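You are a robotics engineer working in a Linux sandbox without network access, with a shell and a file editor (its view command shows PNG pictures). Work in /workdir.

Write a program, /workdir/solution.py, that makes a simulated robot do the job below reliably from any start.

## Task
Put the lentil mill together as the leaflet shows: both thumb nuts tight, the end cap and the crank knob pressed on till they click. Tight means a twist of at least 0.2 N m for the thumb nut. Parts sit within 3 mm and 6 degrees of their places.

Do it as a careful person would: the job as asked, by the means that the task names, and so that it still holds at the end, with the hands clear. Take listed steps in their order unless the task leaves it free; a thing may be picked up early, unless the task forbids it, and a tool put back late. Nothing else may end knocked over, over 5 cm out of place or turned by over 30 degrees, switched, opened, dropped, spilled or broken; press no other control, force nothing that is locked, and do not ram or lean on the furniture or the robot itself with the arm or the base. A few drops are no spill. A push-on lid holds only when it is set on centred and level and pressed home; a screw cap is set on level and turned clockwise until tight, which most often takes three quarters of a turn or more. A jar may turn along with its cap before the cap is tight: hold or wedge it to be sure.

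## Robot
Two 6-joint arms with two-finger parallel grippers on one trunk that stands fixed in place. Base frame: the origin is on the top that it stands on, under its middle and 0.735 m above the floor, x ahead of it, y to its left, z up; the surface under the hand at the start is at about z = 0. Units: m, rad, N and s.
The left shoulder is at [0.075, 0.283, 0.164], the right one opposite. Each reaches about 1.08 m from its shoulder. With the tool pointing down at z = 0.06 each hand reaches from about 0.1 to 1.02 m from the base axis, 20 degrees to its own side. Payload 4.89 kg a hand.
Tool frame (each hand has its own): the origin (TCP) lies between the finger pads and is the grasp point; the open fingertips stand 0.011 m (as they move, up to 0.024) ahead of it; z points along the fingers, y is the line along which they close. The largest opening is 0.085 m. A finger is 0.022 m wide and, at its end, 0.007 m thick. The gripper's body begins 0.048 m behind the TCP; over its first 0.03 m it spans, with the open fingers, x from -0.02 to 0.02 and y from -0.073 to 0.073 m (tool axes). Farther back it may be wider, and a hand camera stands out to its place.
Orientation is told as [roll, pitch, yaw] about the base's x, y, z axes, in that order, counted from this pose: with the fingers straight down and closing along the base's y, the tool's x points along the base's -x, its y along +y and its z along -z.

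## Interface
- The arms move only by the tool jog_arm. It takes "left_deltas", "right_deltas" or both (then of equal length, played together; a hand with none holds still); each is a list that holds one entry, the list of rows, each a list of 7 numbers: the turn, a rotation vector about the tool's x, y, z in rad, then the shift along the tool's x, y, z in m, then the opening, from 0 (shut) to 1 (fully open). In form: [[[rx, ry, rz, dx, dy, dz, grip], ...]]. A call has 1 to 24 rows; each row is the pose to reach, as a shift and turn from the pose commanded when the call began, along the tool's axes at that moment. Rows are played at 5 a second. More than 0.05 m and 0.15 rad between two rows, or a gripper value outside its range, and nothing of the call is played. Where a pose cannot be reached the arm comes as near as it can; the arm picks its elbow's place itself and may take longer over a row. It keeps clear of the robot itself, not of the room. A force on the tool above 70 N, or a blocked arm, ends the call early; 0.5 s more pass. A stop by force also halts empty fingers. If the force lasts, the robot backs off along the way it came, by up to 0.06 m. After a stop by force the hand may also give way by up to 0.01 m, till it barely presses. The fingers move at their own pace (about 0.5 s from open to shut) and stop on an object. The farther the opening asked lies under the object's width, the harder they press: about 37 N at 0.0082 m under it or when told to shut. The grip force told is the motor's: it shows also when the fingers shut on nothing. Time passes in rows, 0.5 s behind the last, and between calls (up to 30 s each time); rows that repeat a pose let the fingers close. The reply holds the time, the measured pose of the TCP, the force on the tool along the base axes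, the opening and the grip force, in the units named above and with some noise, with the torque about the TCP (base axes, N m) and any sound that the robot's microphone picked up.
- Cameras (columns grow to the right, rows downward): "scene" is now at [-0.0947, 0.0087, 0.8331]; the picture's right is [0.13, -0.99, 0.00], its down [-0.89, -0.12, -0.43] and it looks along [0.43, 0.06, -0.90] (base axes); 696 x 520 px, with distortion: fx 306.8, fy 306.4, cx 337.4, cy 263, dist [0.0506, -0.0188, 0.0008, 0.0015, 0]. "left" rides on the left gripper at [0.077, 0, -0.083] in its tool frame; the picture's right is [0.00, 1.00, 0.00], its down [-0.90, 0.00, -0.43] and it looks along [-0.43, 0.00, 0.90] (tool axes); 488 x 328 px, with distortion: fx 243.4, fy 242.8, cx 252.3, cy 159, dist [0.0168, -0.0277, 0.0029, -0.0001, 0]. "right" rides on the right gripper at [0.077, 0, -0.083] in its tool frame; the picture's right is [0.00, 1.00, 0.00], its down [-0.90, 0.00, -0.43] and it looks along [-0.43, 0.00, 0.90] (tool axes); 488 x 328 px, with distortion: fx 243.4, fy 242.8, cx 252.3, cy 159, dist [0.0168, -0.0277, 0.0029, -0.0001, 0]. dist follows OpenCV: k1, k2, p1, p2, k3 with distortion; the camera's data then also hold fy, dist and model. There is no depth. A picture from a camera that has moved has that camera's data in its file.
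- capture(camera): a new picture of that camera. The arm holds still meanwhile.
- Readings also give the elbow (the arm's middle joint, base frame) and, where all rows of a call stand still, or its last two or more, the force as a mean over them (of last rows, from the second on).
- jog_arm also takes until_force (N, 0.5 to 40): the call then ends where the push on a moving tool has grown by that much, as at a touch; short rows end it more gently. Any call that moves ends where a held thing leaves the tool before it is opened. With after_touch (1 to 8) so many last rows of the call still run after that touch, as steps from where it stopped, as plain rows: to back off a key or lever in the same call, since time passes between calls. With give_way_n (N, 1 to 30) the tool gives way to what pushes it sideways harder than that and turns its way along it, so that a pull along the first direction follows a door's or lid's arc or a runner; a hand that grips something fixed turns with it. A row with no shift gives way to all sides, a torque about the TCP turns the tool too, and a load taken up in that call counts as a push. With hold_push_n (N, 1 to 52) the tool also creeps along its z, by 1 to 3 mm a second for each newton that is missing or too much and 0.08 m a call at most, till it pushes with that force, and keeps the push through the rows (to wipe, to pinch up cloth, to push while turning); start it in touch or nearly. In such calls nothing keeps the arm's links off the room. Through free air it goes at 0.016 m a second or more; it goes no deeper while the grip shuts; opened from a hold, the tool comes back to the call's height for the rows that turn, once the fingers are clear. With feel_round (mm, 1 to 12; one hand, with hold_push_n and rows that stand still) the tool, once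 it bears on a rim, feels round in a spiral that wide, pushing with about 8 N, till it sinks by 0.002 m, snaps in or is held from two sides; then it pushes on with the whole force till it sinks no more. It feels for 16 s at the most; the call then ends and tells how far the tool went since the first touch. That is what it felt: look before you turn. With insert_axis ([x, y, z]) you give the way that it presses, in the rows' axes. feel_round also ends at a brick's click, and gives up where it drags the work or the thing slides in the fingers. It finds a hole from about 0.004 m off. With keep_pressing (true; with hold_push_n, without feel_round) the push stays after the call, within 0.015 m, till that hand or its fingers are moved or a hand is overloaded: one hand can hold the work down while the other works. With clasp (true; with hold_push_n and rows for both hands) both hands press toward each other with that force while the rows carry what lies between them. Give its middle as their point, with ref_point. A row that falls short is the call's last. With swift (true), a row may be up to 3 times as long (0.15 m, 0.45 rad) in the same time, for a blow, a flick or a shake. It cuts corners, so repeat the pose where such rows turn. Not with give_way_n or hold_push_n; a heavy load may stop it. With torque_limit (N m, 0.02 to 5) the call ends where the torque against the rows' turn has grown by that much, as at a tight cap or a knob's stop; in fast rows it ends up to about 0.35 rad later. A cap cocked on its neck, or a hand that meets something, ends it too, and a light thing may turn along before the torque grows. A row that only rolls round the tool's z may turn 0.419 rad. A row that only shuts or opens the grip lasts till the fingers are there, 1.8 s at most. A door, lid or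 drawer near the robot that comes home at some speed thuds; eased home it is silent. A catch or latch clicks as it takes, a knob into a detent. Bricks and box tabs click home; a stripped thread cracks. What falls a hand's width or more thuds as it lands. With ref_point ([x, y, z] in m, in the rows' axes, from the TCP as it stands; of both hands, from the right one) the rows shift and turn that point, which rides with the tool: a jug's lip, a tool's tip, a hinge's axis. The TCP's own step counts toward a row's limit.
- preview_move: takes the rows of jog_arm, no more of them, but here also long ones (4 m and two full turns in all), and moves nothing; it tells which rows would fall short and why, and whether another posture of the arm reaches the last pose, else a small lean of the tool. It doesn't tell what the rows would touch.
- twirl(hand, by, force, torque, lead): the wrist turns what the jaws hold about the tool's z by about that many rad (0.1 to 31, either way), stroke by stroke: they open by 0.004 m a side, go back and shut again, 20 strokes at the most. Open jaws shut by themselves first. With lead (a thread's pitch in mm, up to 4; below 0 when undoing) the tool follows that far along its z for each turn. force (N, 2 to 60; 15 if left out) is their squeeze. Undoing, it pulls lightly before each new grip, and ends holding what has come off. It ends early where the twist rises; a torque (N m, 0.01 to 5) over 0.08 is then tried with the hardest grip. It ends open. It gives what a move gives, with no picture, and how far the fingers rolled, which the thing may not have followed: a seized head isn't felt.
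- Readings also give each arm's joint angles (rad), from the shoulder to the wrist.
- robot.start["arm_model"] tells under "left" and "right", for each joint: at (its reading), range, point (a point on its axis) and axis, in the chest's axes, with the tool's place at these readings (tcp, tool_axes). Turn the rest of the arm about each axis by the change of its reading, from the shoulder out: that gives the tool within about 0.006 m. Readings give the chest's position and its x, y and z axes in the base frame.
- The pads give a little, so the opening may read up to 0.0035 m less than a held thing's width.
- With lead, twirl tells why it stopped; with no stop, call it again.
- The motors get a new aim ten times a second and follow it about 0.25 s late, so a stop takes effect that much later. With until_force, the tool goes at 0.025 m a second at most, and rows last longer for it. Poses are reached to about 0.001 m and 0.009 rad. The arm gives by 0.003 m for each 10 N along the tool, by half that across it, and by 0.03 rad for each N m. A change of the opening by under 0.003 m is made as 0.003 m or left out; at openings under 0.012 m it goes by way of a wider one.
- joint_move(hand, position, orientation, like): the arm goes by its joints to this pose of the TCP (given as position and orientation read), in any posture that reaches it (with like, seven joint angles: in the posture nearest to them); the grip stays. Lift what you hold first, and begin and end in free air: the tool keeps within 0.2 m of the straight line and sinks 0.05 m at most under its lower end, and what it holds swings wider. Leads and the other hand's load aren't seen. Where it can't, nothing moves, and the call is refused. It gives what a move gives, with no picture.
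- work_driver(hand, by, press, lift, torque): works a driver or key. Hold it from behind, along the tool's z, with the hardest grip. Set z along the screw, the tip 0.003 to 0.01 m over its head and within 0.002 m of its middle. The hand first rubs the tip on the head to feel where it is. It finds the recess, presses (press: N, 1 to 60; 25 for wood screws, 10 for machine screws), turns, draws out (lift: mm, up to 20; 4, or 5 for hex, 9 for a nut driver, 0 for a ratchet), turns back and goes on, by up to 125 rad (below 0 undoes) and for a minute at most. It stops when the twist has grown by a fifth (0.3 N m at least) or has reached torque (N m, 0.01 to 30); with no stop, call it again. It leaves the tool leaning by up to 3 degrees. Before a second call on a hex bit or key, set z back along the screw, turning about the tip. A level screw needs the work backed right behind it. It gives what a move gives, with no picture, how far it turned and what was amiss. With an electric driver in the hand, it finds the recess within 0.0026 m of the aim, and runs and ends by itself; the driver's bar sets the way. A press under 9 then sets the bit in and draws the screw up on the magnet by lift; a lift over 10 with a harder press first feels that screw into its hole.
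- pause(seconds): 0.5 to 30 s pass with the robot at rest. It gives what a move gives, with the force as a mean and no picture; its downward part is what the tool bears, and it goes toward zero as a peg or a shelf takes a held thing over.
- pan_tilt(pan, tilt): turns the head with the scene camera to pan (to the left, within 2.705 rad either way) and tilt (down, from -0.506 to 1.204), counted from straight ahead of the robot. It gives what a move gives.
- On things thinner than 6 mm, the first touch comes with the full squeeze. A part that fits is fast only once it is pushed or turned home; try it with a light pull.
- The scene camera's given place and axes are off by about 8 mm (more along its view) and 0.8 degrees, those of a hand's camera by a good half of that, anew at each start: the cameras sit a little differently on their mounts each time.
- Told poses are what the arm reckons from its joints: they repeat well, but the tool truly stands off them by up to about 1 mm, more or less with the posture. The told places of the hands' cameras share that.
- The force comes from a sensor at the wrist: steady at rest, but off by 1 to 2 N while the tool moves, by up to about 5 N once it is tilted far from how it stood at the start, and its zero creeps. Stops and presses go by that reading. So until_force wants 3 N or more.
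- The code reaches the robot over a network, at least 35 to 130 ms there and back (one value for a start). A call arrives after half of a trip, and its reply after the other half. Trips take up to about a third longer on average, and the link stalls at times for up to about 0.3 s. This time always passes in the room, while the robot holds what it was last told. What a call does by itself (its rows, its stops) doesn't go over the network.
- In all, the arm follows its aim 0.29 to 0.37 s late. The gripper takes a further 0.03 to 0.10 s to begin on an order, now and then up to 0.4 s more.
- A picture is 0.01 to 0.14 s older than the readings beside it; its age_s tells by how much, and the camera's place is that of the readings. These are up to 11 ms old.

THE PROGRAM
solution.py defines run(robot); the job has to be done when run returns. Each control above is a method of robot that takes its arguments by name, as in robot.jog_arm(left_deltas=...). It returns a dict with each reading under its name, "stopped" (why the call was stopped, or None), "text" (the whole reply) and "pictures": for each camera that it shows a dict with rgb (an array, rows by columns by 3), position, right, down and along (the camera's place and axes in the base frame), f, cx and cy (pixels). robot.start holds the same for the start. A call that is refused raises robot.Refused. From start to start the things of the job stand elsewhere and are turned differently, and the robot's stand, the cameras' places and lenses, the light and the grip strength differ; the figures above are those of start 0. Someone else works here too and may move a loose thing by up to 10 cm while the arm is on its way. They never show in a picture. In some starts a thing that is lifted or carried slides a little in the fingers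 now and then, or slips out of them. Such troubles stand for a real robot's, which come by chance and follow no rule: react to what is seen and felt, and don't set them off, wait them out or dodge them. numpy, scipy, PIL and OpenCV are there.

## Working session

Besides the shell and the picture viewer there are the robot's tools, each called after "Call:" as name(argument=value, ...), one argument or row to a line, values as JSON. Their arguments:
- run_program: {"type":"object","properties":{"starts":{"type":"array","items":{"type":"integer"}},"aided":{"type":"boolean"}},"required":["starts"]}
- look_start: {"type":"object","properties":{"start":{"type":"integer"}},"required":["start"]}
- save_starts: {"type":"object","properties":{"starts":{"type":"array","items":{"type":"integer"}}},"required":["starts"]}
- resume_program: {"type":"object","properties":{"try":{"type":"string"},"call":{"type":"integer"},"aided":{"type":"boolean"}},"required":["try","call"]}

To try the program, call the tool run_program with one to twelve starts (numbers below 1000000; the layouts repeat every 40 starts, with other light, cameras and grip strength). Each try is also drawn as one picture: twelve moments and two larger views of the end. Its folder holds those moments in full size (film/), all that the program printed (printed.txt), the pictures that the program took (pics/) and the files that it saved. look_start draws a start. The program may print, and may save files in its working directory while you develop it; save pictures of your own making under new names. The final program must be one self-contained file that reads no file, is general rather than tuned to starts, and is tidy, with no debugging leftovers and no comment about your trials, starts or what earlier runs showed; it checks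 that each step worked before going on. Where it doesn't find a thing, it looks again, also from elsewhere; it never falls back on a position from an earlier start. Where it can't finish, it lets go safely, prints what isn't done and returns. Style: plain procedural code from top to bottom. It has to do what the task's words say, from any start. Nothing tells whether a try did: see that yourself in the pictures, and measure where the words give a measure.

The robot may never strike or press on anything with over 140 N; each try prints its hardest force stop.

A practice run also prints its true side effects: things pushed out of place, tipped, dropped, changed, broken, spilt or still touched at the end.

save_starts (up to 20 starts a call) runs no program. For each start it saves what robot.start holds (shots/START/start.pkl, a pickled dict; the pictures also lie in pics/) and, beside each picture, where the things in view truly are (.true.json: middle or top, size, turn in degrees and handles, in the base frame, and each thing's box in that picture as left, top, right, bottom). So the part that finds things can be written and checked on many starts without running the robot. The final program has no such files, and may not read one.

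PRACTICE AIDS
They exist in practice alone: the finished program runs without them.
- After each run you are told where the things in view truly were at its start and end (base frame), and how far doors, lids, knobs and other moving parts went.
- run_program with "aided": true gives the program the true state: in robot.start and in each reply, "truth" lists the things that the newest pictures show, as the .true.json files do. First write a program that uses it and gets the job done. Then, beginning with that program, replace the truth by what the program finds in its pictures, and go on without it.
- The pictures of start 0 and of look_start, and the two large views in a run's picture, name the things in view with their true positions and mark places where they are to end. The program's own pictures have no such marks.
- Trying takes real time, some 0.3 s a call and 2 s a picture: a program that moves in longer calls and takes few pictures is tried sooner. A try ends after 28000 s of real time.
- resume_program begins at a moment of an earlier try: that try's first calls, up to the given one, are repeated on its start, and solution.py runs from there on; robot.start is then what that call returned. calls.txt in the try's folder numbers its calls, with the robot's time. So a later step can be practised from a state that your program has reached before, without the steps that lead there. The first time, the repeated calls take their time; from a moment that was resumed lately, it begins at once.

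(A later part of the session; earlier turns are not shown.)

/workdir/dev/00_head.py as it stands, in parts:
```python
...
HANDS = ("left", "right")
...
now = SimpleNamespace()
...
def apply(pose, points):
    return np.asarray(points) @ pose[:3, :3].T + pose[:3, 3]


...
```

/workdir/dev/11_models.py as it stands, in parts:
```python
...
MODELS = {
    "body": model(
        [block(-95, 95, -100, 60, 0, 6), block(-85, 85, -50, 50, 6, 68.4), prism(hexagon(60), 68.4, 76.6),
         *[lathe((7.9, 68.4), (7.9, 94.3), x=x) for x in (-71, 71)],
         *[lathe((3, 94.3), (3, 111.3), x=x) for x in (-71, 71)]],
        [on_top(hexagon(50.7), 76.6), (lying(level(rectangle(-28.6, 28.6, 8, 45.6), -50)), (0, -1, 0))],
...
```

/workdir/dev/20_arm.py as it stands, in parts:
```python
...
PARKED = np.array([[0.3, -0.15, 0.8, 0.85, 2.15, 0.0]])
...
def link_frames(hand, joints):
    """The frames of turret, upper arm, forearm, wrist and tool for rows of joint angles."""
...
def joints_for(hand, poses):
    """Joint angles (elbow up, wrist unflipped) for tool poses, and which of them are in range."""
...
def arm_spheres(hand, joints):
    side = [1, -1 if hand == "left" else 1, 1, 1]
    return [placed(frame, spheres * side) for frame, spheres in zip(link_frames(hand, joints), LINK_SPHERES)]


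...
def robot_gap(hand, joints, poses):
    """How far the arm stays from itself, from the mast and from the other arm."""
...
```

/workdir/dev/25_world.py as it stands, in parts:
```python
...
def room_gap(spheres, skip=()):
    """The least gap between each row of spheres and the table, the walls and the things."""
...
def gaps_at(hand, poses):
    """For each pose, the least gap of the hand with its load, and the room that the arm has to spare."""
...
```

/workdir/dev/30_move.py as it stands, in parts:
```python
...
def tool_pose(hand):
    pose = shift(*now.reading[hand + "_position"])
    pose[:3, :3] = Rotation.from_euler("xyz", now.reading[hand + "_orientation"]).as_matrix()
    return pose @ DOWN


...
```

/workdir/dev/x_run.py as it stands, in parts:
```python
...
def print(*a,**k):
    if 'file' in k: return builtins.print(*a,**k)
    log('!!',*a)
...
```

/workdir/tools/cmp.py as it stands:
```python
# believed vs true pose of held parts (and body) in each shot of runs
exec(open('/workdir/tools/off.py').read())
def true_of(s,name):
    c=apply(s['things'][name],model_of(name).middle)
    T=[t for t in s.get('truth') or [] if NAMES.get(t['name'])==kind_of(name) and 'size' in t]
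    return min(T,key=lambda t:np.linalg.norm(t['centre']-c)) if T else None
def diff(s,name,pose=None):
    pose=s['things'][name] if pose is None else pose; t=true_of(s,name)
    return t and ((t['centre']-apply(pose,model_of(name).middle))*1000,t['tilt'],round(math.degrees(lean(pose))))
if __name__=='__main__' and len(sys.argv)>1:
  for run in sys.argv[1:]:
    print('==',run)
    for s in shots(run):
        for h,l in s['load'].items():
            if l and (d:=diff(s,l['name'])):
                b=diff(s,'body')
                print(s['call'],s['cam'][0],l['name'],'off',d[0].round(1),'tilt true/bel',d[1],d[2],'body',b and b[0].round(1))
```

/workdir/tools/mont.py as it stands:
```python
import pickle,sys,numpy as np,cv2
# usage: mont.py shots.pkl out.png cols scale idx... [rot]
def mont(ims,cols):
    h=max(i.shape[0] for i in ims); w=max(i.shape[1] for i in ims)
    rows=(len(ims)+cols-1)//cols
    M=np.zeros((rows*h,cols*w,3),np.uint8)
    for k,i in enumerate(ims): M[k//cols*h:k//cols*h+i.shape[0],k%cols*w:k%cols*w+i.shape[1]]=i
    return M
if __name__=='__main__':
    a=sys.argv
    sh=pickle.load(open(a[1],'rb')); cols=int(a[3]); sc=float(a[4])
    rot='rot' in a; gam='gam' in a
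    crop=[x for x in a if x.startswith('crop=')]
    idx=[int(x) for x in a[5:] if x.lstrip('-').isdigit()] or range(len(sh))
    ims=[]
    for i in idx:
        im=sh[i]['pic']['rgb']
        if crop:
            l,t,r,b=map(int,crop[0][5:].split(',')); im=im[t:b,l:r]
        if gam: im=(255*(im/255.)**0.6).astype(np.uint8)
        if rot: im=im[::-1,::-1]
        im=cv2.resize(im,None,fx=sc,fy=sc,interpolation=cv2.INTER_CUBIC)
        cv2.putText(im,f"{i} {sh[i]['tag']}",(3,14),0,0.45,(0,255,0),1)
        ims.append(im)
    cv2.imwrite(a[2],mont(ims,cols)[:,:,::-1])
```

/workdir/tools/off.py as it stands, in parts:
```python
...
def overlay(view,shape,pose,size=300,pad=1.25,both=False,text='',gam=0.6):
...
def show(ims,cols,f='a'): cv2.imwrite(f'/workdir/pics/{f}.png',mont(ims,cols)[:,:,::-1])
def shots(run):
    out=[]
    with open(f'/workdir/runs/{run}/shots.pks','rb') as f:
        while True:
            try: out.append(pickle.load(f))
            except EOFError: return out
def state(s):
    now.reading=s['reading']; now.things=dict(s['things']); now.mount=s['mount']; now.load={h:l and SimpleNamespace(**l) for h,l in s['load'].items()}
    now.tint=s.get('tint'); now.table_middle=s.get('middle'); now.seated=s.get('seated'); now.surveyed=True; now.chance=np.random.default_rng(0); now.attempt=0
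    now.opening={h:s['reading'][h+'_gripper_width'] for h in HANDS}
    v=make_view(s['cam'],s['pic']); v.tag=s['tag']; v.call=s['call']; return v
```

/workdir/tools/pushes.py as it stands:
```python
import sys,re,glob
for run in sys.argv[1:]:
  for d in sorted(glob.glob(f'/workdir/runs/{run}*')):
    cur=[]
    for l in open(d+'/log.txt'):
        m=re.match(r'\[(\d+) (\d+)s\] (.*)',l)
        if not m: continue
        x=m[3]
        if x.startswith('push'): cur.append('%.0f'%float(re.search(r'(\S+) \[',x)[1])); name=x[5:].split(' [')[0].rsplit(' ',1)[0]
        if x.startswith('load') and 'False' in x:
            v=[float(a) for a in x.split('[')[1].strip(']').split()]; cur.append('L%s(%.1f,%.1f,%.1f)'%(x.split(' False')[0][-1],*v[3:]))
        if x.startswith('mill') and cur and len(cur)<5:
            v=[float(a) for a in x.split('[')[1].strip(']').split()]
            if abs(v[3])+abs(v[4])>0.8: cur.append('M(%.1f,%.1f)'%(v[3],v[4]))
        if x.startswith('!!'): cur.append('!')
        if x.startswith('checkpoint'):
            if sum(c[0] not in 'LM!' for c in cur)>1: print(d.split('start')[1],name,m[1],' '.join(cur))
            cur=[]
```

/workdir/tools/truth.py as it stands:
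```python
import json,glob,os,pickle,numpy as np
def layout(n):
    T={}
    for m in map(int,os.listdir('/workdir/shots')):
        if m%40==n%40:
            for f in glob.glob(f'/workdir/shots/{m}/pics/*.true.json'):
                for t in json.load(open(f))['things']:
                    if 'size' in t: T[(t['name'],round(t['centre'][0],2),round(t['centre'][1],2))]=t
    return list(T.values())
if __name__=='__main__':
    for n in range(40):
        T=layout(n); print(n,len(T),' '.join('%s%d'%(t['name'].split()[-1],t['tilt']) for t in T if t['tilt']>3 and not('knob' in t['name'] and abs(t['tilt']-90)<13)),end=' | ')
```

```bash
cd /workdir && cat tools/off.py tools/see.py tools/ed.py tools/digest.py tools/build.sh tools/two.sh tools/fake.py; wc -l tools/plan.py tools/cmp.py tools/pushes.py; ls runs | tail -15
```

```text
import glob,pickle,sys,time
for f in sorted(glob.glob('/workdir/dev/[0-9]*.py')): exec(compile(open(f).read(),f,'exec'))
exec(open('/workdir/dev/x_lib.py').read())
sys.path.insert(0,'/workdir/tools')
from mont import mont
np.set_printoptions(precision=2,suppress=True,linewidth=170)
def load(run):
    sh=pickle.load(open(f'/workdir/runs/{run}/shots.pkl','rb')); TR.clear()
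    now.mount={c:np.eye(4) for c in('left','right','scene')}; now.things={}; now.load={h:None for h in HANDS}
    vs=[]
    for s in sh:
        now.reading=s['reading']; v=make_view(s['cam'],s['pic']); v.tag=s['tag']; v.reading=s['reading']; vs.append(v)
        for t in s.get('truth') or []:
            if 'size' in t: TR[(t['name'],tuple(t['centre']))]=t
    return vs
def overlay(view,shape,pose,size=300,pad=1.25,both=False,text='',gam=0.6):
    C=inverse(camera_pose(view))@pose
    sh=facing(shape,inverse(C)[:3,3]); sh=sh[in_sight(view,apply(C,shape.points[sh]))]; px=to_pixels(view,apply(C,shape.points[sh])); al=to_pixels(view,apply(C,shape.corners))
    c=(al.min(0)+al.max(0))/2; r=np.ptp(al,axis=0).max()/2*pad+3; k=size/(2*r)
    M=np.array([[k,0,size/2-k*c[0]],[0,k,size/2-k*c[1]]])
    im=cv2.warpAffine(view.colour,M,(size,size),flags=cv2.INTER_CUBIC)
    im=(255*(np.clip(im,0,255)/255.)**gam).astype('u1')
    for p in px@M[:,:2].T+M[:,2]: cv2.circle(im,(int(p[0]*4),int(p[1]*4)),3,(0,255,0),-1,cv2.LINE_AA,2)
    im=im[::-1,::-1].copy(); cv2.putText(im,text,(2,12),0,0.42,(255,0,255),1)
    return im
def show(ims,cols,f='a'): cv2.imwrite(f'/workdir/pics/{f}.png',mont(ims,cols)[:,:,::-1])
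def shots(run):
    out=[]
    with open(f'/workdir/runs/{run}/shots.pks','rb') as f:
        while True:
            try: out.append(pickle.load(f))
            except EOFError: return out
def state(s):
    now.reading=s['reading']; now.things=dict(s['things']); now.mount=s['mount']; now.load={h:l and SimpleNamespace(**l) for h,l in s['load'].items()}
    now.tint=s.get('tint'); now.table_middle=s.get('middle'); now.seated=s.get('seated'); now.surveyed=True; now.chance=np.random.default_rng(0); now.attempt=0
    now.opening={h:s['reading'][h+'_gripper_width'] for h in HANDS}
    v=make_view(s['cam'],s['pic']); v.tag=s['tag']; v.call=s['call']; return v
# see.py run name call... : overlays of the believed pose
exec(open('/workdir/tools/cmp.py').read().split("if __name__")[0])
ims=[]
for a in sys.argv[1:]:
    run,name,calls=a.split(':'); name=name.replace('_',' '); S=shots(run)
    for s in S:
        if str(s['call']) in calls.split(','):
            v=state(s); P=s['things'].get(name); 
            if P is None: continue
            ims.append(overlay(v,model_of(name),P,size=300,pad=2.0 if model_of(name).radius<0.03 else 1.2,text='%s %s %d'%(run[9:],name,s['call'])))
show(ims,5)
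def sub(f,a,b,n=1):
    f='/workdir/dev/'+f; s=open(f).read(); assert s.count(a)>=1,(f,a); open(f,'w').write(s.replace(a,b) if n==0 else s.replace(a,b,n))
def cut(f,a,b,new):
    f='/workdir/dev/'+f; s=open(f).read(); i=s.index(a); j=s.index(b,i) if b else len(s); open(f,'w').write(s[:i]+new+s[j:])
# per step: seconds (cpu), pushes p, watches w, failures !
import sys,re,glob
for run in sys.argv[1:]:
  for d in sorted(glob.glob(f'/workdir/runs/{run}*')):
    out=[]; t0=0; c0=0; p=w=f=0
    for l in open(d+'/log.txt'):
        m=re.match(r'\[(\d+) (\d+)s\] (.*)',l)
        if not m: continue
        t=int(m[2]); x=m[3]
        p+=x.startswith('push'); f+=x.startswith('!!'); w+=bool(re.match(r'load \S+( \d)? 2 False',x)) and not re.match(r'load nut 2 1 ',x)
        if x.startswith('checkpoint'):
            tag=x.split()[1]; c=int(x.split()[3])
            out.append('%s %d%s%s%s'%(tag.replace('put_on_','').replace('press_on_','').replace('tighten_nut','t').replace('start_','').replace('_drawer','').replace('_hands','').replace('_crank','')[:4],t-t0,'p%d'%p*(p>1),'w'*w,'!'*f)); t0=t; c0=c; p=w=f=0
    print(d.split('start')[1],' '.join(out),'cpu',c0)
#!/bin/bash
cd /workdir; cat dev/[0-9]*.py "$@" > solution.py; python3 -m py_compile solution.py
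#!/bin/bash
export MALLOC_MMAP_THRESHOLD_=1000000000 MALLOC_TRIM_THRESHOLD_=1000000000 OMP_NUM_THREADS=1 OPENBLAS_NUM_THREADS=1; cd /workdir; f=$1; shift
python3 $f 0 "$@" > /tmp/a.txt 2>&1 & python3 $f 1 "$@" > /tmp/b.txt 2>&1; wait; cat /tmp/a.txt /tmp/b.txt
# kinematic stand-in for the robot: checks planning offline (no pictures but the start ones)
exec(open('/workdir/tools/off.py').read())
class Fake:
    class Refused(Exception): pass
    def __init__(s,n):
        s.start=pickle.load(open(f'/workdir/shots/{n}/start.pkl','rb')); s.r=dict(s.start); now.reading=s.r; s.pose={h:tool_pose(h) for h in HANDS}; s.t=0
    def reply(s):
        r={'stopped':None,'text':'','clock':s.t,'heard':'snap'}
        for h in HANDS:
            P=s.pose[h]; r[h+'_position']=P[:3,3]; r[h+'_orientation']=Rotation.from_matrix((P@DOWN)[:3,:3]).as_euler('xyz')
            r[h+'_joint angles']=np.insert(joints_for(h,P[None])[0][0],2,0)
        return r
    def jog_arm(s,**k):
        for h in HANDS:
            if h+'_deltas' in k: rows=k[h+'_deltas'][0]; s.pose[h]=s.pose[h]@nudge(np.array(rows[-1][:6])); s.t+=0.2*len(rows)+0.6
        return s.reply()
    def twirl(s,**k): s.t+=25; return {**s.reply(),'stopped':'torque'}
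    def preview_move(s,**k): return {'text':'every row is in reach'}
    def pan_tilt(s,**k): return s.reply()
    def capture(s,camera): return {'pictures':s.start['pictures']}
class Spy:
    def __new__(c,r): return r
  47 tools/plan.py
  17 tools/cmp.py
  18 tools/pushes.py
  82 total
028_start20
029_start6
030_start6
031_start1
031_start11
031_start13
031_start14
031_start19
031_start2
031_start3
031_start30
031_start5
031_start6
031_start7
031_start8
```

```bash
cd /workdir && cat runs/031_start8/log.txt | head -30; for s in 5 7 3 13; do echo == $s; grep -n '!!\|short' runs/031_start$s/log.txt | cut -c1-220; done
```

```text
[1 0s] body 0.5442
[2 13s] !! survey : there is no clear way for the left arm
[3 13s] body 0.5476
[3 13s] !! survey : there is no clear way for the left arm
[4 13s] body 0.5417
[4 13s] !! survey : there is no clear way for the left arm
[5 13s] body 0.5478
[5 13s] !! survey : there is no clear way for the left arm
[6 13s] body 0.5436
[6 13s] !! survey : there is no clear way for the left arm
[7 13s] body 0.5498
[7 13s] !! survey : there is no clear way for the left arm
[7 13s] !! Not done: survey, start_drawer, push_drawer, put_on spindle, put_on cone, put_on ring, put_on hopper, put_on nut 1, tighten nut 1, put_on nut 2, tighten nut 2, put_on sleeve, put_on crank, press_on knob, press_on cap, point_crank
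[7 13s] !! clear_hands : there is no clear way for the left arm
[7 13s] !! clear_hands : there is no clear way for the left arm
[7 13s] !! clear_hands : there is no clear way for the left arm
[7 13s] !! clear_hands : there is no clear way for the left arm
[7 13s] !! clear_hands : there is no clear way for the left arm
[7 13s] !! clear_hands : there is no clear way for the left arm
== 5
21:[57 169s]   <short> preview_move ['right hand would fall short: row 22, 23, 24 (row 22: joint 6 at its end (1 is at the shoulder); short by 0.003 m and 1.868 rad; another posture of the arm reaches the last pose)']
22:[58 169s]   <short> preview_move ['right hand would fall short: row 21, 22, 23, 24 (row 21: joint 6 at its end (1 is at the shoulder); short by 0.004 m and 1.868 rad; another posture of the arm reaches the last pose)'
23:[59 169s]   <short> preview_move ['right hand would fall short: row 20, 21, 22, 23, 24 (row 20: joint 6 at its end (1 is at the shoulder); short by 0.004 m and 1.92 rad; another posture of the arm reaches the last pos
24:[60 169s]   <short> preview_move ['right hand would fall short: row 20, 21, 22, 23, 24 (row 20: joint 6 at its end (1 is at the shoulder); short by 0.004 m and 1.868 rad; another posture of the arm reaches the last po
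25:[61 169s]   <short> preview_move ['right hand would fall short: row 19, 20, 21, 22, 23, 24 (row 19: joint 6 at its end (1 is at the shoulder); short by 0.005 m and 1.885 rad; another posture of the arm reaches the las
26:[62 169s]   <short> preview_move ['right hand would fall short: row 22, 23, 24 (row 22: joint 6 at its end (1 is at the shoulder); short by 0.014 m and 1.815 rad; another posture of the arm reaches the last pose)']
27:[63 169s]   <short> preview_move ['right hand would fall short: row 21, 22, 23, 24 (row 21: joint 6 at its end (1 is at the shoulder); short by 0.006 m and 1.815 rad; another posture of the arm reaches the last pose)'
28:[64 169s]   <short> preview_move ['right hand would fall short: row 21, 22, 23, 24 (row 21: joint 6 at its end (1 is at the shoulder); short by 0.014 m and 1.955 rad; another posture of the arm reaches the last pose)'
29:[65 169s]   <short> preview_move ['right hand would fall short: row 23, 24 (row 23: joint 6 at its end (1 is at the shoulder); short by 0.003 m and 1.833 rad; another posture of the arm reaches the last pose)']
30:[66 169s]   <short> preview_move ['right hand would fall short: row 20, 21, 22, 23, 24 (row 20: joint 6 at its end (1 is at the shoulder); short by 0.003 m and 1.937 rad; another posture of the arm reaches the last po
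31:[67 169s]   <short> preview_move ['right hand would fall short: row 22, 23, 24 (row 22: joint 6 at its end (1 is at the shoulder); short by 0.001 m and 1.937 rad; another posture of the arm reaches the last pose)']
32:[68 169s]   <short> preview_move ['right hand would fall short: row 20, 21, 22, 23, 24 (row 20: joint 6 at its end (1 is at the shoulder); short by 0.003 m and 1.798 rad; another posture of the arm reaches the last po
33:[68 169s] !! start_drawer : there is no clear way for the right arm
34:[78 200s] !! start_drawer : the right arm fell short
44:[93 238s] !! start_drawer : the drawer is no longer where it was
150:[366 982s]   <short> preview_move ['right hand would fall short: row 21, 22, 23, 24 (row 21: joint 6 at its end (1 is at the shoulder); short by 0.009 m and 2.845 rad; another posture of the arm reaches the last pose
151:[367 982s]   <short> preview_move ['right hand would fall short: row 20, 21, 22, 23, 24 (row 20: joint 6 at its end (1 is at the shoulder); short by 0.003 m and 2.827 rad; another posture of the arm reaches the last 
152:[368 982s]   <short> preview_move ['right hand would fall short: row 19, 20, 21, 22, 23, 24 (row 19: joint 6 at its end (1 is at the shoulder); short by 0.002 m and 2.88 rad; another posture of the arm reaches the la
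153:[369 982s]   <short> preview_move ['right hand would fall short: row 23, 24 (row 23: joint 6 at its end (1 is at the shoulder); short by 0.002 m and 2.862 rad; another posture of the arm reaches the last pose)']
154:[370 982s]   <short> preview_move ['right hand would fall short: row 22, 23, 24 (row 22: joint 6 at its end (1 is at the shoulder); short by 0.002 m and 2.897 rad; another posture of the arm reaches the last pose)']
155:[371 982s]   <short> preview_move ['right hand would fall short: row 21, 22, 23, 24 (row 21: joint 6 at its end (1 is at the shoulder); short by 0.002 m and 2.897 rad; another posture of the arm reaches the last pose
156:[372 982s]   <short> preview_move ['right hand would fall short: row 21, 22, 23, 24 (row 21: joint 6 at its end (1 is at the shoulder); short by 0.005 m and 2.862 rad; another posture of the arm reaches the last pose
157:[373 982s]   <short> preview_move ['right hand would fall short: row 20, 21, 22, 23, 24 (row 20: joint 6 at its end (1 is at the shoulder); short by 0.003 m and 2.862 rad; another posture of the arm reaches the last 
158:[374 982s]   <short> preview_move ['right hand would fall short: row 20, 21, 22, 23, 24 (row 20: joint 6 at its end (1 is at the shoulder); short by 0.014 m and 2.862 rad; another posture of the arm reaches the last 
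159:[375 982s]   <short> preview_move ['right hand would fall short: row 24 (row 24: joint 6 at its end (1 is at the shoulder); short by 0.006 m and 2.845 rad; another posture of the arm reaches the last pose)']
160:[376 982s]   <short> preview_move ['right hand would fall short: row 22, 23, 24 (row 22: joint 6 at its end (1 is at the shoulder); short by 0.009 m and 2.95 rad; another posture of the arm reaches the last pose)']
161:[377 982s]   <short> preview_move ['right hand would fall short: row 23, 24 (row 23: joint 6 at its end (1 is at the shoulder); short by 0.004 m and 2.862 rad; another posture of the arm reaches the last pose)']
162:[377 982s] !! put_on sleeve: there is no clear way for the right arm
== 7
109:[261 728s]   <short> preview_move ['right hand would fall short: row 23, 24 (row 23: joint 3 at its end (1 is at the shoulder); short by 0.022 m and 4.573 rad; another posture of the arm reaches the last pose)']
110:[262 728s]   <short> preview_move ['right hand would fall short: row 22, 23, 24 (row 22: joint 3 at its end (1 is at the shoulder); short by 0.022 m and 4.573 rad; another posture of the arm reaches the last pose)']
111:[263 728s]   <short> preview_move ['right hand would fall short: row 22 (row 22: joint 3 at its end (1 is at the shoulder); short by 0.023 m and 5.48 rad; another posture of the arm reaches the last pose)']
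112:[264 728s]   <short> preview_move ['right hand would fall short: row 22 (row 22: joint 3 at its end (1 is at the shoulder); short by 0.022 m and 5.48 rad; another posture of the arm reaches the last pose)']
113:[265 728s]   <short> preview_move ['right hand would fall short: row 22 (row 22: joint 3 at its end (1 is at the shoulder); short by 0.02 m and 5.498 rad; another posture of the arm reaches the last pose)']
114:[266 728s]   <short> preview_move ['right hand would fall short: row 22 (row 22: joint 3 at its end (1 is at the shoulder); short by 0.019 m and 5.463 rad; another posture of the arm reaches the last pose)']
115:[267 728s]   <short> preview_move ['right hand would fall short: row 22 (row 22: joint 3 at its end (1 is at the shoulder); short by 0.022 m and 5.393 rad; another posture of the arm reaches the last pose)']
116:[268 728s]   <short> preview_move ['right hand would fall short: row 22 (row 22: joint 3 at its end (1 is at the shoulder); short by 0.017 m and 5.463 rad; another posture of the arm reaches the last pose)']
117:[269 728s]   <short> preview_move ['right hand would fall short: row 22, 23, 24 (row 22: joint 3 at its end (1 is at the shoulder); short by 0.029 m and 4.433 rad; another posture of the arm reaches the last pose)']
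118:[270 728s]   <short> preview_move ['right hand would fall short: row 22 (row 22: joint 3 at its end (1 is at the shoulder); short by 0.045 m and 5.393 rad; another posture of the arm reaches the last pose)']
119:[271 728s]   <short> preview_move ["right hand would fall short: row 23 (row 23: the arm would meet the robot's body; short by 0.026 m and 5.131 rad; another posture of the arm reaches the last pose)"]
120:[272 728s]   <short> preview_move ['right hand would fall short: row 23, 24 (row 23: joint 3 at its end (1 is at the shoulder); short by 0.027 m and 5.079 rad; another posture of the arm reaches the last pose)']
121:[272 728s] !! put_on nut 2: there is no clear way for the right arm
126:[282 754s]   <short> preview_move ['right hand would fall short: row 21, 22, 23, 24 (row 21: joint 6 at its end (1 is at the shoulder); short by 0.01 m and 3.211 rad; another posture of the arm reaches the last pose)
127:[283 754s]   <short> preview_move ['right hand would fall short: row 21, 22, 23, 24 (row 21: joint 6 at its end (1 is at the shoulder); short by 0.013 m and 3.107 rad; another posture of the arm reaches the last pose
128:[284 754s]   <short> preview_move ['right hand would fall short: row 21, 22, 23, 24 (row 21: joint 6 at its end (1 is at the shoulder); short by 0.013 m and 3.107 rad; another posture of the arm reaches the last pose
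129:[285 754s]   <short> preview_move ['right hand would fall short: row 21, 22, 23, 24 (row 21: joint 6 at its end (1 is at the shoulder); short by 0.009 m and 3.142 rad; another posture of the arm reaches the last pose
130:[286 754s]   <short> preview_move ['right hand would fall short: row 21, 22, 23, 24 (row 21: joint 6 at its end (1 is at the shoulder); short by 0.012 m and 3.142 rad; another posture of the arm reaches the last pose
131:[287 754s]   <short> preview_move ['right hand would fall short: row 21, 22, 23, 24 (row 21: joint 6 at its end (1 is at the shoulder); short by 0.012 m and 3.159 rad; another posture of the arm reaches the last pose
132:[288 754s]   <short> preview_move ['right hand would fall short: row 21, 22, 23, 24 (row 21: joint 6 at its end (1 is at the shoulder); short by 0.011 m and 3.176 rad; another posture of the arm reaches the last pose
133:[289 754s]   <short> preview_move ['right hand would fall short: row 20, 21, 22, 23, 24 (row 20: joint 3 at its end (1 is at the shoulder); short by 0.019 m and 4.782 rad; another posture of the arm reaches the last 
134:[290 754s]   <short> preview_move ['right hand would fall short: row 20, 21, 22, 23, 24 (row 20: joint 3 at its end (1 is at the shoulder); short by 0.019 m and 4.782 rad; another posture of the arm reaches the last 
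135:[291 754s]   <short> preview_move ['right hand would fall short: row 20, 21, 22, 23, 24 (row 20: joint 3 at its end (1 is at the shoulder); short by 0.019 m and 4.782 rad; another posture of the arm reaches the last 
136:[292 754s]   <short> preview_move ['right hand would fall short: row 20, 21, 22, 23, 24 (row 20: joint 3 at its end (1 is at the shoulder); short by 0.018 m and 4.677 rad; another posture of the arm reaches the last 
137:[293 754s]   <short> preview_move ['right hand would fall short: row 20, 21, 22, 23, 24 (row 20: joint 3 at its end (1 is at the shoulder); short by 0.017 m and 4.573 rad; another posture of the arm reaches the last 
138:[293 754s] !! put_on nut 2: there is no clear way for the right arm
139:[294 754s]   <short> preview_move ['right hand would fall short: row 21, 22, 23, 24 (row 21: joint 6 at its end (1 is at the shoulder); short by 0.01 m and 3.211 rad; another posture of the arm reaches the last pose)
140:[295 754s]   <short> preview_move ['right hand would fall short: row 21, 22, 23, 24 (row 21: joint 6 at its end (1 is at the shoulder); short by 0.013 m and 3.124 rad; another posture of the arm reaches the last pose
141:[296 754s]   <short> preview_move ['right hand would fall short: row 21, 22, 23, 24 (row 21: joint 6 at its end (1 is at the shoulder); short by 0.013 m and 3.124 rad; another posture of the arm reaches the last pose
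142:[297 754s]   <short> preview_move ['right hand would fall short: row 21, 22, 23, 24 (row 21: joint 6 at its end (1 is at the shoulder); short by 0.009 m and 3.142 rad; another posture of the arm reaches the last pose
143:[298 754s]   <short> preview_move ['right hand would fall short: row 21, 22, 23, 24 (row 21: joint 6 at its end (1 is at the shoulder); short by 0.012 m and 3.142 rad; another posture of the arm reaches the last pose
144:[299 754s]   <short> preview_move ['right hand would fall short: row 21, 22, 23, 24 (row 21: joint 6 at its end (1 is at the shoulder); short by 0.012 m and 3.159 rad; another posture of the arm reaches the last pose
145:[300 754s]   <short> preview_move ['right hand would fall short: row 21, 22, 23, 24 (row 21: joint 6 at its end (1 is at the shoulder); short by 0.011 m and 3.176 rad; another posture of the arm reaches the last pose
146:[301 754s]   <short> preview_move ['right hand would fall short: row 20, 21, 22, 23, 24 (row 20: joint 3 at its end (1 is at the shoulder); short by 0.019 m and 4.782 rad; another posture of the arm reaches the last 
147:[302 754s]   <short> preview_move ['right hand would fall short: row 20, 21, 22, 23, 24 (row 20: joint 3 at its end (1 is at the shoulder); short by 0.019 m and 4.782 rad; another posture of the arm reaches the last 
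148:[303 754s]   <short> preview_move ['right hand would fall short: row 20, 21, 22, 23, 24 (row 20: joint 3 at its end (1 is at the shoulder); short by 0.019 m and 4.782 rad; another posture of the arm reaches the last 
149:[304 754s]   <short> preview_move ['right hand would fall short: row 20, 21, 22, 23, 24 (row 20: joint 3 at its end (1 is at the shoulder); short by 0.018 m and 4.677 rad; another posture of the arm reaches the last 
150:[305 754s]   <short> preview_move ['right hand would fall short: row 20, 21, 22, 23, 24 (row 20: joint 3 at its end (1 is at the shoulder); short by 0.017 m and 4.573 rad; another posture of the arm reaches the last 
151:[305 754s] !! put_on nut 2: there is no clear way for the right arm
179:[399 1020s]   <short> preview_move ['right hand would fall short: row 21, 22, 23, 24 (row 21: joint 6 at its end (1 is at the shoulder); short by 0.001 m and 2.74 rad; another posture of the arm reaches the last pose
219:[485 1220s] !! put_on crank: the crank does not sit in its place
== 3
133:[335 970s]   <short> preview_move ['right hand would fall short: row 18, 19, 20, 21, 22, 23, 24 (row 18: joint 6 at its end (1 is at the shoulder); short by 0.007 m and 2.182 rad; another posture of the arm reaches t
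134:[336 970s]   <short> preview_move ['right hand would fall short: row 18, 19, 20, 21, 22, 23, 24 (row 18: joint 6 at its end (1 is at the shoulder); short by 0.01 m and 2.094 rad; another posture of the arm reaches th
135:[337 970s]   <short> preview_move ['right hand would fall short: row 17, 18, 19, 20, 21, 22, 23, 24 (row 17: joint 6 at its end (1 is at the shoulder); short by 0.01 m and 2.094 rad; another posture of the arm reache
136:[338 970s]   <short> preview_move ['right hand would fall short: row 17, 18, 19, 20, 21, 22, 23, 24 (row 17: joint 6 at its end (1 is at the shoulder); short by 0.01 m and 2.094 rad; another posture of the arm reache
137:[339 970s]   <short> preview_move ['right hand would fall short: row 16, 17, 18, 19, 20, 21, 22, 23, 24 (row 16: joint 6 at its end (1 is at the shoulder); short by 0.009 m and 2.129 rad; another posture of the arm r
138:[340 970s]   <short> preview_move ['right hand would fall short: row 16, 17, 18, 19, 20, 21, 22, 23, 24 (row 16: joint 6 at its end (1 is at the shoulder); short by 0.008 m and 2.042 rad; another posture of the arm r
139:[341 970s]   <short> preview_move ['right hand would fall short: row 15, 16, 17, 18, 19, 20, 21, 22, 23, 24 (row 15: joint 6 at its end (1 is at the shoulder); short by 0.009 m and 2.094 rad; another posture of the a
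140:[342 970s]   <short> preview_move ['right hand would fall short: row 15, 16, 17, 18, 19, 20, 21, 22, 23, 24 (row 15: joint 6 at its end (1 is at the shoulder); short by 0.011 m and 2.025 rad; another posture of the a
141:[343 970s]   <short> preview_move ['right hand would fall short: row 18, 19, 20, 21, 22, 23, 24 (row 18: joint 6 at its end (1 is at the shoulder); short by 0.015 m and 2.164 rad; another posture of the arm reaches t
142:[344 970s]   <short> preview_move ['right hand would fall short: row 18, 19, 20, 21, 22, 23, 24 (row 18: joint 6 at its end (1 is at the shoulder); short by 0.01 m and 2.112 rad; another posture of the arm reaches th
143:[345 970s]   <short> preview_move ['right hand would fall short: row 15, 16, 17, 18, 19, 20, 21, 22, 23, 24 (row 15: joint 6 at its end (1 is at the shoulder); short by 0.008 m and 2.618 rad; another posture of the a
144:[346 970s]   <short> preview_move ['right hand would fall short: row 18, 19, 20, 21, 22, 23, 24 (row 18: joint 6 at its end (1 is at the shoulder); short by 0.027 m and 1.588 rad; another posture of the arm reaches t
145:[347 970s]   <short> preview_move ['right hand would fall short: row 19, 20, 21, 22, 23, 24 (row 19: joint 6 at its end (1 is at the shoulder); short by 0.007 m and 2.147 rad; another posture of the arm reaches the l
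146:[348 970s]   <short> preview_move ['right hand would fall short: row 19, 20, 21, 22, 23, 24 (row 19: joint 6 at its end (1 is at the shoulder); short by 0.009 m and 2.059 rad; another posture of the arm reaches the l
147:[349 970s]   <short> preview_move ['right hand would fall short: row 18, 19, 20, 21, 22, 23, 24 (row 18: joint 6 at its end (1 is at the shoulder); short by 0.01 m and 2.094 rad; another posture of the arm reaches th
148:[350 970s]   <short> preview_move ['right hand would fall short: row 18, 19, 20, 21, 22, 23, 24 (row 18: joint 6 at its end (1 is at the shoulder); short by 0.009 m and 2.059 rad; another posture of the arm reaches t
149:[351 970s]   <short> preview_move ['right hand would fall short: row 18, 19, 20, 21, 22, 23, 24 (row 18: joint 6 at its end (1 is at the shoulder); short by 0.009 m and 2.059 rad; another posture of the arm reaches t
150:[352 970s]   <short> preview_move ['right hand would fall short: row 18, 19, 20, 21, 22, 23, 24 (row 18: joint 6 at its end (1 is at the shoulder); short by 0.008 m and 2.007 rad; another posture of the arm reaches t
151:[353 970s]   <short> preview_move ['right hand would fall short: row 17, 18, 19, 20, 21, 22, 23, 24 (row 17: joint 6 at its end (1 is at the shoulder); short by 0.009 m and 1.99 rad; another posture of the arm reache
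152:[354 970s]   <short> preview_move ['right hand would fall short: row 16, 17, 18, 19, 20, 21, 22, 23, 24 (row 16: joint 6 at its end (1 is at the shoulder); short by 0.008 m and 2.059 rad; another posture of the arm r
153:[355 970s]   <short> preview_move ['right hand would fall short: row 16, 17, 18, 19, 20, 21, 22, 23, 24 (row 16: joint 6 at its end (1 is at the shoulder); short by 0.009 m and 1.99 rad; another posture of the arm re
154:[356 970s]   <short> preview_move ['right hand would fall short: row 19, 20, 21, 22, 23, 24 (row 19: joint 6 at its end (1 is at the shoulder); short by 0.011 m and 2.129 rad; another posture of the arm reaches the l
155:[357 970s]   <short> preview_move ['right hand would fall short: row 19, 20, 21, 22, 23, 24 (row 19: joint 6 at its end (1 is at the shoulder); short by 0.011 m and 2.007 rad; another posture of the arm reaches the l
156:[358 970s]   <short> preview_move ['right hand would fall short: row 16, 17, 18, 19, 20, 21, 22, 23, 24 (row 16: joint 6 at its end (1 is at the shoulder); short by 0.008 m and 2.496 rad; another posture of the arm r
157:[359 970s]   <short> preview_move ['right hand would fall short: row 17, 18, 19, 20, 21, 22, 23, 24 (row 17: joint 6 at its end (1 is at the shoulder); short by 0.008 m and 2.129 rad; another posture of the arm reach
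158:[360 970s]   <short> preview_move ['right hand would fall short: row 17, 18, 19, 20, 21, 22, 23, 24 (row 17: joint 6 at its end (1 is at the shoulder); short by 0.009 m and 2.059 rad; another posture of the arm reach
159:[361 970s]   <short> preview_move ['right hand would fall short: row 16, 17, 18, 19, 20, 21, 22, 23, 24 (row 16: joint 6 at its end (1 is at the shoulder); short by 0.01 m and 2.112 rad; another posture of the arm re
160:[362 970s]   <short> preview_move ['right hand would fall short: row 16, 17, 18, 19, 20, 21, 22, 23, 24 (row 16: joint 6 at its end (1 is at the shoulder); short by 0.01 m and 2.112 rad; another posture of the arm re
161:[363 970s]   <short> preview_move ['right hand would fall short: row 16, 17, 18, 19, 20, 21, 22, 23, 24 (row 16: joint 6 at its end (1 is at the shoulder); short by 0.01 m and 1.99 rad; another posture of the arm rea
162:[364 970s]   <short> preview_move ['right hand would fall short: row 15, 16, 17, 18, 19, 20, 21, 22, 23, 24 (row 15: joint 6 at its end (1 is at the shoulder); short by 0.01 m and 2.059 rad; another posture of the ar
163:[365 970s]   <short> preview_move ['right hand would fall short: row 14, 15, 16, 17, 18, 19, 20, 21, 22, 23, 24 (row 14: joint 6 at its end (1 is at the shoulder); short by 0.011 m and 2.112 rad; another posture of t
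164:[366 970s]   <short> preview_move ['right hand would fall short: row 14, 15, 16, 17, 18, 19, 20, 21, 22, 23, 24 (row 14: joint 6 at its end (1 is at the shoulder); short by 0.011 m and 2.077 rad; another posture of t
165:[367 970s]   <short> preview_move ['right hand would fall short: row 17, 18, 19, 20, 21, 22, 23, 24 (row 17: joint 6 at its end (1 is at the shoulder); short by 0.014 m and 2.147 rad; another posture of the arm reach
166:[368 970s]   <short> preview_move ["right hand would fall short: row 16 (row 16: the arm would meet the robot's body; short by 0.011 m and 4.328 rad; another posture of the arm reaches the last pose)"]
167:[369 970s]   <short> preview_move ['right hand would fall short: row 17, 18, 19, 20, 21, 22, 23, 24 (row 17: joint 6 at its end (1 is at the shoulder); short by 0.012 m and 2.077 rad; another posture of the arm reach
168:[370 970s]   <short> preview_move ['right hand would fall short: row 17, 18, 19, 20, 21, 22, 23, 24 (row 17: joint 6 at its end (1 is at the shoulder); short by 0.014 m and 1.641 rad; another posture of the arm reach
173:[387 1032s]   <short> jog_arm ["right hand out of reach, approached as far as the arm can: row 9 (row 9: the arm would meet the robot's body; short by 0.015 m and 0.07 rad)"]
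174:[388 1039s] !! press_on knob: the right arm fell short
== 13
21:[55 162s] !! start_drawer : the fingers did not get their hold
```

```bash
cd /workdir && grep -h '<short> jog' runs/031_*/log.txt runs/02[789]*/log.txt | cut -c1-200 | awk '{k=$0; sub(/^\[[0-9]+ [0-9]+s\]/,"",k); print}' | head -12; grep -l 'fell short' runs/031_*/log.txt; sed -n 33,46p runs/031_start5/log.txt | cut -c1-200; sed -n 74,80p runs/031_start5/calls.txt | cut -c1-200; cat tools/plan.py
```

```text
[387 1032s]   <short> jog_arm ["right hand out of reach, approached as far as the arm can: row 9 (row 9: the arm would meet the robot's body; short by 0.015 m and 0.07 rad)"]
[437 1218s]   <short> jog_arm ["left hand out of reach, approached as far as the arm can: row 3 (row 3: the arm would meet the robot's body; short by 0.009 m and 0.0 rad)"]
runs/031_start11/log.txt
runs/031_start3/log.txt
runs/031_start30/log.txt
runs/031_start5/log.txt
[68 169s] !! start_drawer : there is no clear way for the right arm
[78 200s] !! start_drawer : the right arm fell short
[81 207s] mill 0.7455 [ 2.36  0.14 -1.18  0.29 -0.03  0.04]
[81 207s] at drawer 0.222 [48.85  1.13  1.51  0.31  1.22 -1.88]
[83 211s] mill 0.623 [-0.95 -3.39  1.52  0.21  0.37 -0.15]
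[83 211s] at drawer 0.2436 [ 5.29  1.44 -1.45  0.22  1.38  1.16]
[86 218s] mill 0.6128 [ 1.45  4.96  0.89 -0.66  0.44 -0.39]
[86 218s] at drawer 0.1277 [ 3.94 -1.6  -5.63 -0.39  0.12  0.62]
[88 222s] inspect drawer 0.7757 0.7757 [  8.23  -2.92   0.98  -0.63  -7.6  -10.11]
[90 228s] inspect drawer 0.7685 0.7731 0.7711 [-1.52  4.63 -2.41 -0.3  -0.18  0.23]
[93 238s] pregrasp drawer right 0.05523 [ 0.03 -0.    0.12  0.    0.   -0.  ] tool [ 0.  0. -1.] 0.056 0.9731
[93 238s] !! start_drawer : the drawer is no longer where it was
[97 252s] mill 0.7468 [ 0.25 -0.8  -1.47 -0.54 -0.15  0.17]
[97 252s] at drawer 0.1167 [ 4.32  0.52  0.94  0.19  0.68 -0.32]
74 188.6 s jog_arm
75 189.7 s jog_arm
76 191.6 s jog_arm
77 196.0 s jog_arm
78 200.1 s jog_arm
79 205.3 s jog_arm
80 206.6 s jog_arm
# whole job with a kinematic robot and perfect perception
exec(open('/workdir/tools/fake.py').read())
from truth import layout
def world(n):
    T=layout(n)
    for run in glob.glob(f'/workdir/runs/0*_start{n}'):
        if run[14:17] in('009','010','024','025'):
            S=shots(run[14:]) if os.path.exists(run+'/shots.pks') else pickle.load(open(run+'/shots.pkl','rb')) if os.path.exists(run+'/shots.pkl') else []
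            T+=[t for s in S[:15] for t in s.get('truth') or [] if 'size' in t]
    W={}; rng=np.random.default_rng(n); U=[]
    for t in sorted(T,key=lambda t:('board' not in t['name'],-t['centre'][1])):
        if any(u['name']==t['name'] and np.linalg.norm(np.subtract(u['centre'],t['centre']))<0.02 for u in U): continue
        U.append(t); k=NAMES[t['name']]; name=k if k not in('nut','board') else k+(' 2' if k+' 1' in W else ' 1'); c=np.array(t['centre']); yaw=np.radians(t['yaw']); d=rng.uniform(0,6.28)
        if k=='board': c[2]=0.005
        if 3<t['tilt']<60:
            e=[(np.abs(apply(inverse(W[b]),c))[:2]-[.135,.15],W[b]) for b in W if 'board' in b]
            if e:
                o,B=min(e,key=lambda e:abs(e[0].max())); a=o.argmax(); v=B[:3,a]*np.sign(apply(inverse(B),c)[a]); d=math.atan2(v[1],v[0])
        W[name]=shift(*c)@turn('z',d)@turn('y',np.radians(t['tilt']))@turn('z',yaw-d)@shift(*-MODELS[k].middle)
    if 'spindle' not in W and 'board 1' in W: W['spindle']=W['board 1']@shift(.08,0,.01)
    W['holder']=shift(*W['spindle'][:2,3],0.01)
    return W
if os.path.exists('/workdir/tools/worlds.pkl'): WORLDS=pickle.load(open('/workdir/tools/worlds.pkl','rb'))
else: WORLDS={n:world(n) for n in range(40)}; pickle.dump(WORLDS,open('/workdir/tools/worlds.pkl','wb'))
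def take_view(c): L['pics']+=1; return SimpleNamespace(told=tool_pose(c)@CAMERA,camera=c)
def best_fit(name,*a,**k):
    P=now.things[name]; low=apply(P,model_of(name).corners)[:,2].min()
    return shift(z=0.0034 if name in L['moved'] and (low<-0.002 or 0.005<low<0.008) else 0)@P,0.7
likeness=lambda *a:0.7; settled=lambda n,p,v:(p,0.7); refine=lambda n,p,*a,**k:(p,0.7); shows=lambda v,p:np.ones(1); has_hold=lambda *a:True; mill_seen=lambda v:now.things["body"]
def log(*a):
    if a[0]=='aside': L['moved'].append(a[1]); print('[%s %s %d>%d]'%(a[1],a[2][0],math.degrees(a[4]),math.degrees(a[5])),end=' ')
    if a[0]=='pregrasp' and a[-1]>4.5: print('(%s %.1f)'%(a[1],a[-1]),end=' ')
_print=print
def job(n):
    global L; L={'pics':0,'moved':[]}; t0=time.time()
    init(Fake(n)); now.things=dict(WORLDS[n]); now.surveyed=True; now.mount={c:np.eye(4) for c in('left','right','scene')}
    nap=[t for m in os.listdir('/workdir/shots') if int(m)%40==n for f in glob.glob(f'/workdir/shots/{m}/pics/*.true.json') for t in json.load(open(f))['things'] if t['name']=='napkin']
    now.table_middle=(nap[0]['centre'][1]+0.594 if nap else round(now.things['leaflet'][1,3]/0.05)*0.05)-0.01
    print(n,end=': '); persist(clear_hands)
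    for step in STEPS[1:]:
        name=step[1] if len(step)>1 else 'drawer' if 'drawer' in step[0].__name__ else 'knob'
        if name not in now.things or name in('knob','cap') and 'crank' not in now.things: print('-'+name,end=' '); continue
        if not persist(*step): print('FAILED',end=' '); break
    persist(clear_hands); print('%dp %.0f/%.0fs'%(L['pics'],now.robot.t,time.time()-t0),flush=True)
import json
if len(sys.argv)>1:
    for n in ([int(a) for a in sys.argv[2:]] or list(range(40)))[int(sys.argv[1])::2]: job(n)
```

```bash
cd /workdir && sed -n 14,21p runs/031_start5/log.txt | cut -c1-200; sed -n 46,56p runs/031_start5/log.txt | cut -c1-160; cat > tools/t23.py <<'E'
exec(open('/workdir/tools/off.py').read())
S=shots('031_start5'); ims=[]
for s in S:
    if 45<s['call']<110:
        v=state(s); im=overlay(v,MODELS['drawer'],s['things']['drawer'],size=240,pad=2.2,text='%d %s'%(s['call'],s['cam']))
        ims.append(im); t=[t for t in s['truth'] if t['name']=='flour drawer']
        print(s['call'],s['cam'],apply(s['things']['drawer'],MODELS['drawer'].middle)*1000,t and (t[0]['centre'],t[0]['yaw'],t[0]['tilt']))
show(ims,5)
E
python3 tools/t23.py
```

```text
[39 87s] cap 0.6603
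[39 87s] sleeve 0.774
[39 87s] checkpoint survey cpu 136
[42 122s] inspect drawer 0.7917 0.7917 [-16.84   2.97  -3.47   0.26  -1.89   2.22]
[45 128s] inspect drawer 0.7695 0.7792 0.7659 [ 4.75  0.    1.89 -0.26  0.25  0.14]
[52 161s] pregrasp drawer right 0.7422 [ 4.39  1.85 -2.48 -0.2   0.02 -0.33] tool [-0.38  0.07 -0.92] 0.056 1.679
[55 167s] grip 0.0559 36.6
[57 169s]   <short> preview_move ['right hand would fall short: row 22, 23, 24 (row 22: joint 6 at its end (1 is at the shoulder); short by 0.003 m and 1.868 rad; another posture of the arm reaches th
[97 252s] at drawer 0.1167 [ 4.32  0.52  0.94  0.19  0.68 -0.32]
[99 256s] inspect drawer 0.2096 0.2096 [-2196.22    -4.74 -2193.82   -69.27    54.19    26.52]
[102 263s] seek drawer 0.8377
[105 271s] inspect drawer 0.8103 0.8103 [-1.21 -5.26 -0.11 -0.15 -0.03  0.1 ]
[107 278s] inspect drawer 0.8026 0.8104 0.6969 [ 0.27  5.8  -0.43 -0.16  0.09 -0.15]
[110 292s] pregrasp drawer left 0.849 [ 1.05 -0.17  1.43  0.09 -0.01  0.12] tool [ 0.01 -0.26 -0.97] 0.056 1.153
[113 299s] grip 0.0559 37.3
[118 314s] load drawer 1 False 0.6935 [ 1.48 -3.5   2.48  0.45  0.14  0.36]
[118 314s] load drawer 1 True 0.6929 [ 1.35 -3.5   2.56  0.47  0.14  0.35]
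[120 319s] plate 10.61 [0.6 0.1 0.9]
[123 328s] push drawer -3.929 [ 0.6  0.1 -0.5]
52 right [143.85 282.89  29.35] ([0.144, 0.283, 0.029], 83.0, 8)
81 right [280.94 112.4   28.67] ([0.359, 0.423, 0.031], 0.0, 0)
83 right [280.94 112.4   28.67] ([0.359, 0.423, 0.031], 0.0, 0)
86 right [280.94 112.4   28.67] ([0.359, 0.423, 0.031], 0.0, 0)
88 right [359.62 430.13  40.58] ([0.359, 0.423, 0.031], 0.0, 0)
90 right [358.91 422.36  30.72] ([0.359, 0.423, 0.031], 0.0, 0)
93 right [358.77 422.11  31.05] ([0.296, 0.396, 0.031], 2.0, 0)
97 left [281.62 112.26  27.98] ([0.296, 0.396, 0.031], 2.0, 0)
99 left [358.77 422.11  31.05] ([0.296, 0.396, 0.031], 2.0, 0)Traceback (most recent call last):
  File "/workdir/tools/t23.py", line 5, in <module>
    v=state(s); im=overlay(v,MODELS['drawer'],s['things']['drawer'],size=240,pad=2.2,text='%d %s'%(s['call'],s['cam']))
                                              ~~~~~~~~~~~^^^^^^^^^^
KeyError: 'drawer'
```

View /workdir/pics/a.png

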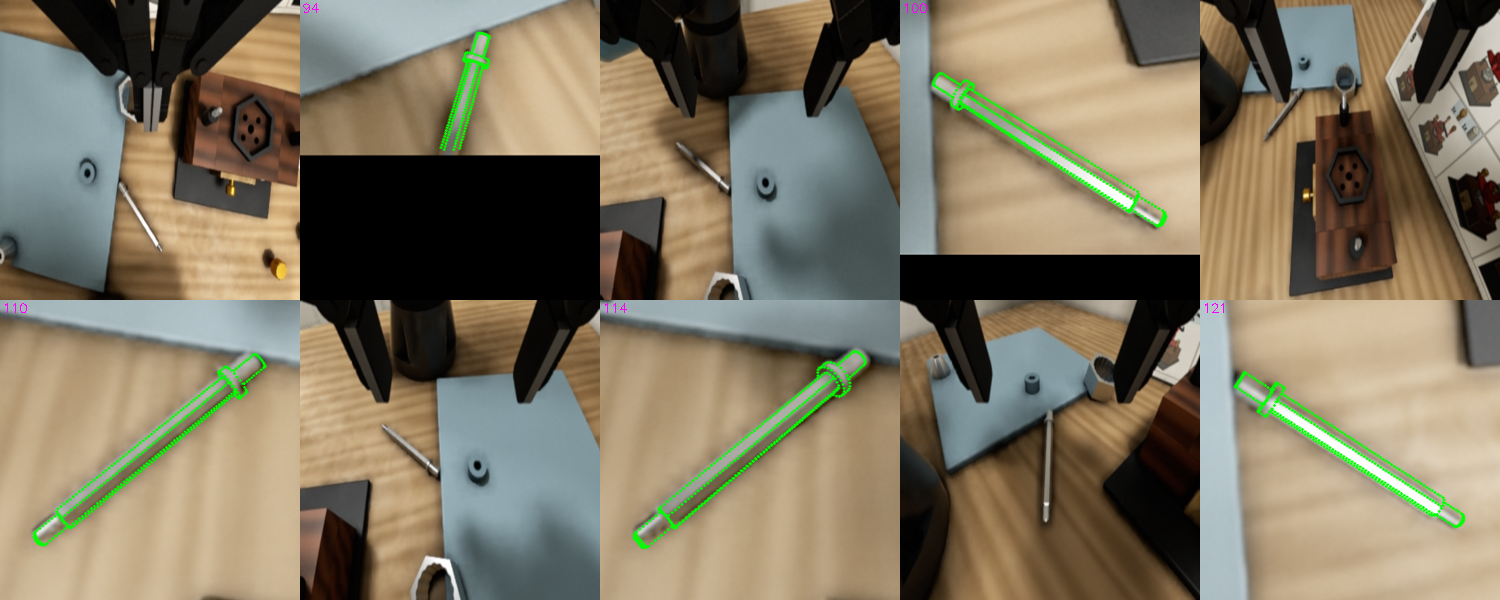

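```bash
cd /workdir && ls runs/031_start8 runs/031_start8/film | head -30; cat > tools/t23.py <<'E'
exec(open('/workdir/tools/off.py').read())
S=shots('031_start8')
for s in S[:3]:
    print(s['call'],s['middle'],list(s['things']),{h:(np.round(s['reading'][h+'_position'],3),np.round(s['reading'][h+'_joint angles'],2)) for h in HANDS})
v=state(S[2]); now.surveyed=False; now.aim={h:tool_pose(h) for h in HANDS}
hand='left'; goal=link_frames(hand,PARKED)[-1][0]; start=tool_pose(hand)
print(gaps_at(hand,np.array([start,goal]))*1000)
J=joints_for(hand,np.array([start,goal]))[0]; print(J)
for k,l in enumerate(arm_spheres(hand,J)): print(k,room_gap(l)*1000,(l[:,:,1]+l[:,:,3]).max(1))
print(robot_gap(hand,J,np.array([start,goal]))*1000)
E
python3 tools/t23.py
```

```text
runs/031_start8:
calls.txt
film
film.png
log.txt
pics
printed.txt
shots.pks
solution.py

runs/031_start8/film:
00_0s.png
01_0s.png
02_0s.png
03_13s.png
04_13s.png
05_25s.png
06_25s.png
07_32s.png
08_39s.png
09_46s.png
10_46s.png
11_46s.png
1 0.0 [] {'left': (array([ 0.56, -0.02,  0.34]), array([0.52, 0.39, 0.  , 1.12, 1.52, 1.57, 0.52])), 'right': (array([ 0.35, -0.9 ,  0.32]), array([-1.27,  0.13,  0.  ,  1.49,  1.62,  1.57, -1.27]))}
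3 -0.1850000000000196 [] {'left': (array([ 0.56, -0.02,  0.34]), array([0.52, 0.39, 0.  , 1.12, 1.52, 1.57, 0.52])), 'right': (array([ 0.36, -0.33,  0.72]), array([ 0.3 , -0.15,  0.  ,  0.8 ,  0.85,  2.15,  0.  ]))}
4 -0.1850000000000196 [] {'left': (array([ 0.56, -0.02,  0.34]), array([0.52, 0.39, 0.  , 1.12, 1.52, 1.57, 0.52])), 'right': (array([ 0.36, -0.33,  0.72]), array([ 0.3 , -0.15,  0.  ,  0.8 ,  0.85,  2.15,  0.  ]))}
[[50.   35.  ]
 [50.   -6.77]]
[[ 0.52  0.39  1.12  1.51  1.57  0.52]
 [ 0.3  -0.15  0.8   0.85  2.15 -0.  ]]
0 [-54. -54.] [0.5 0.5]
1 [50.    8.23] [0.41 0.51]
2 [50.   49.44] [0.34 0.47]
3 [50. 50.] [0.09 0.29]
4 [50. 50.] [0.02 0.29]
[62.79 25.38]
```

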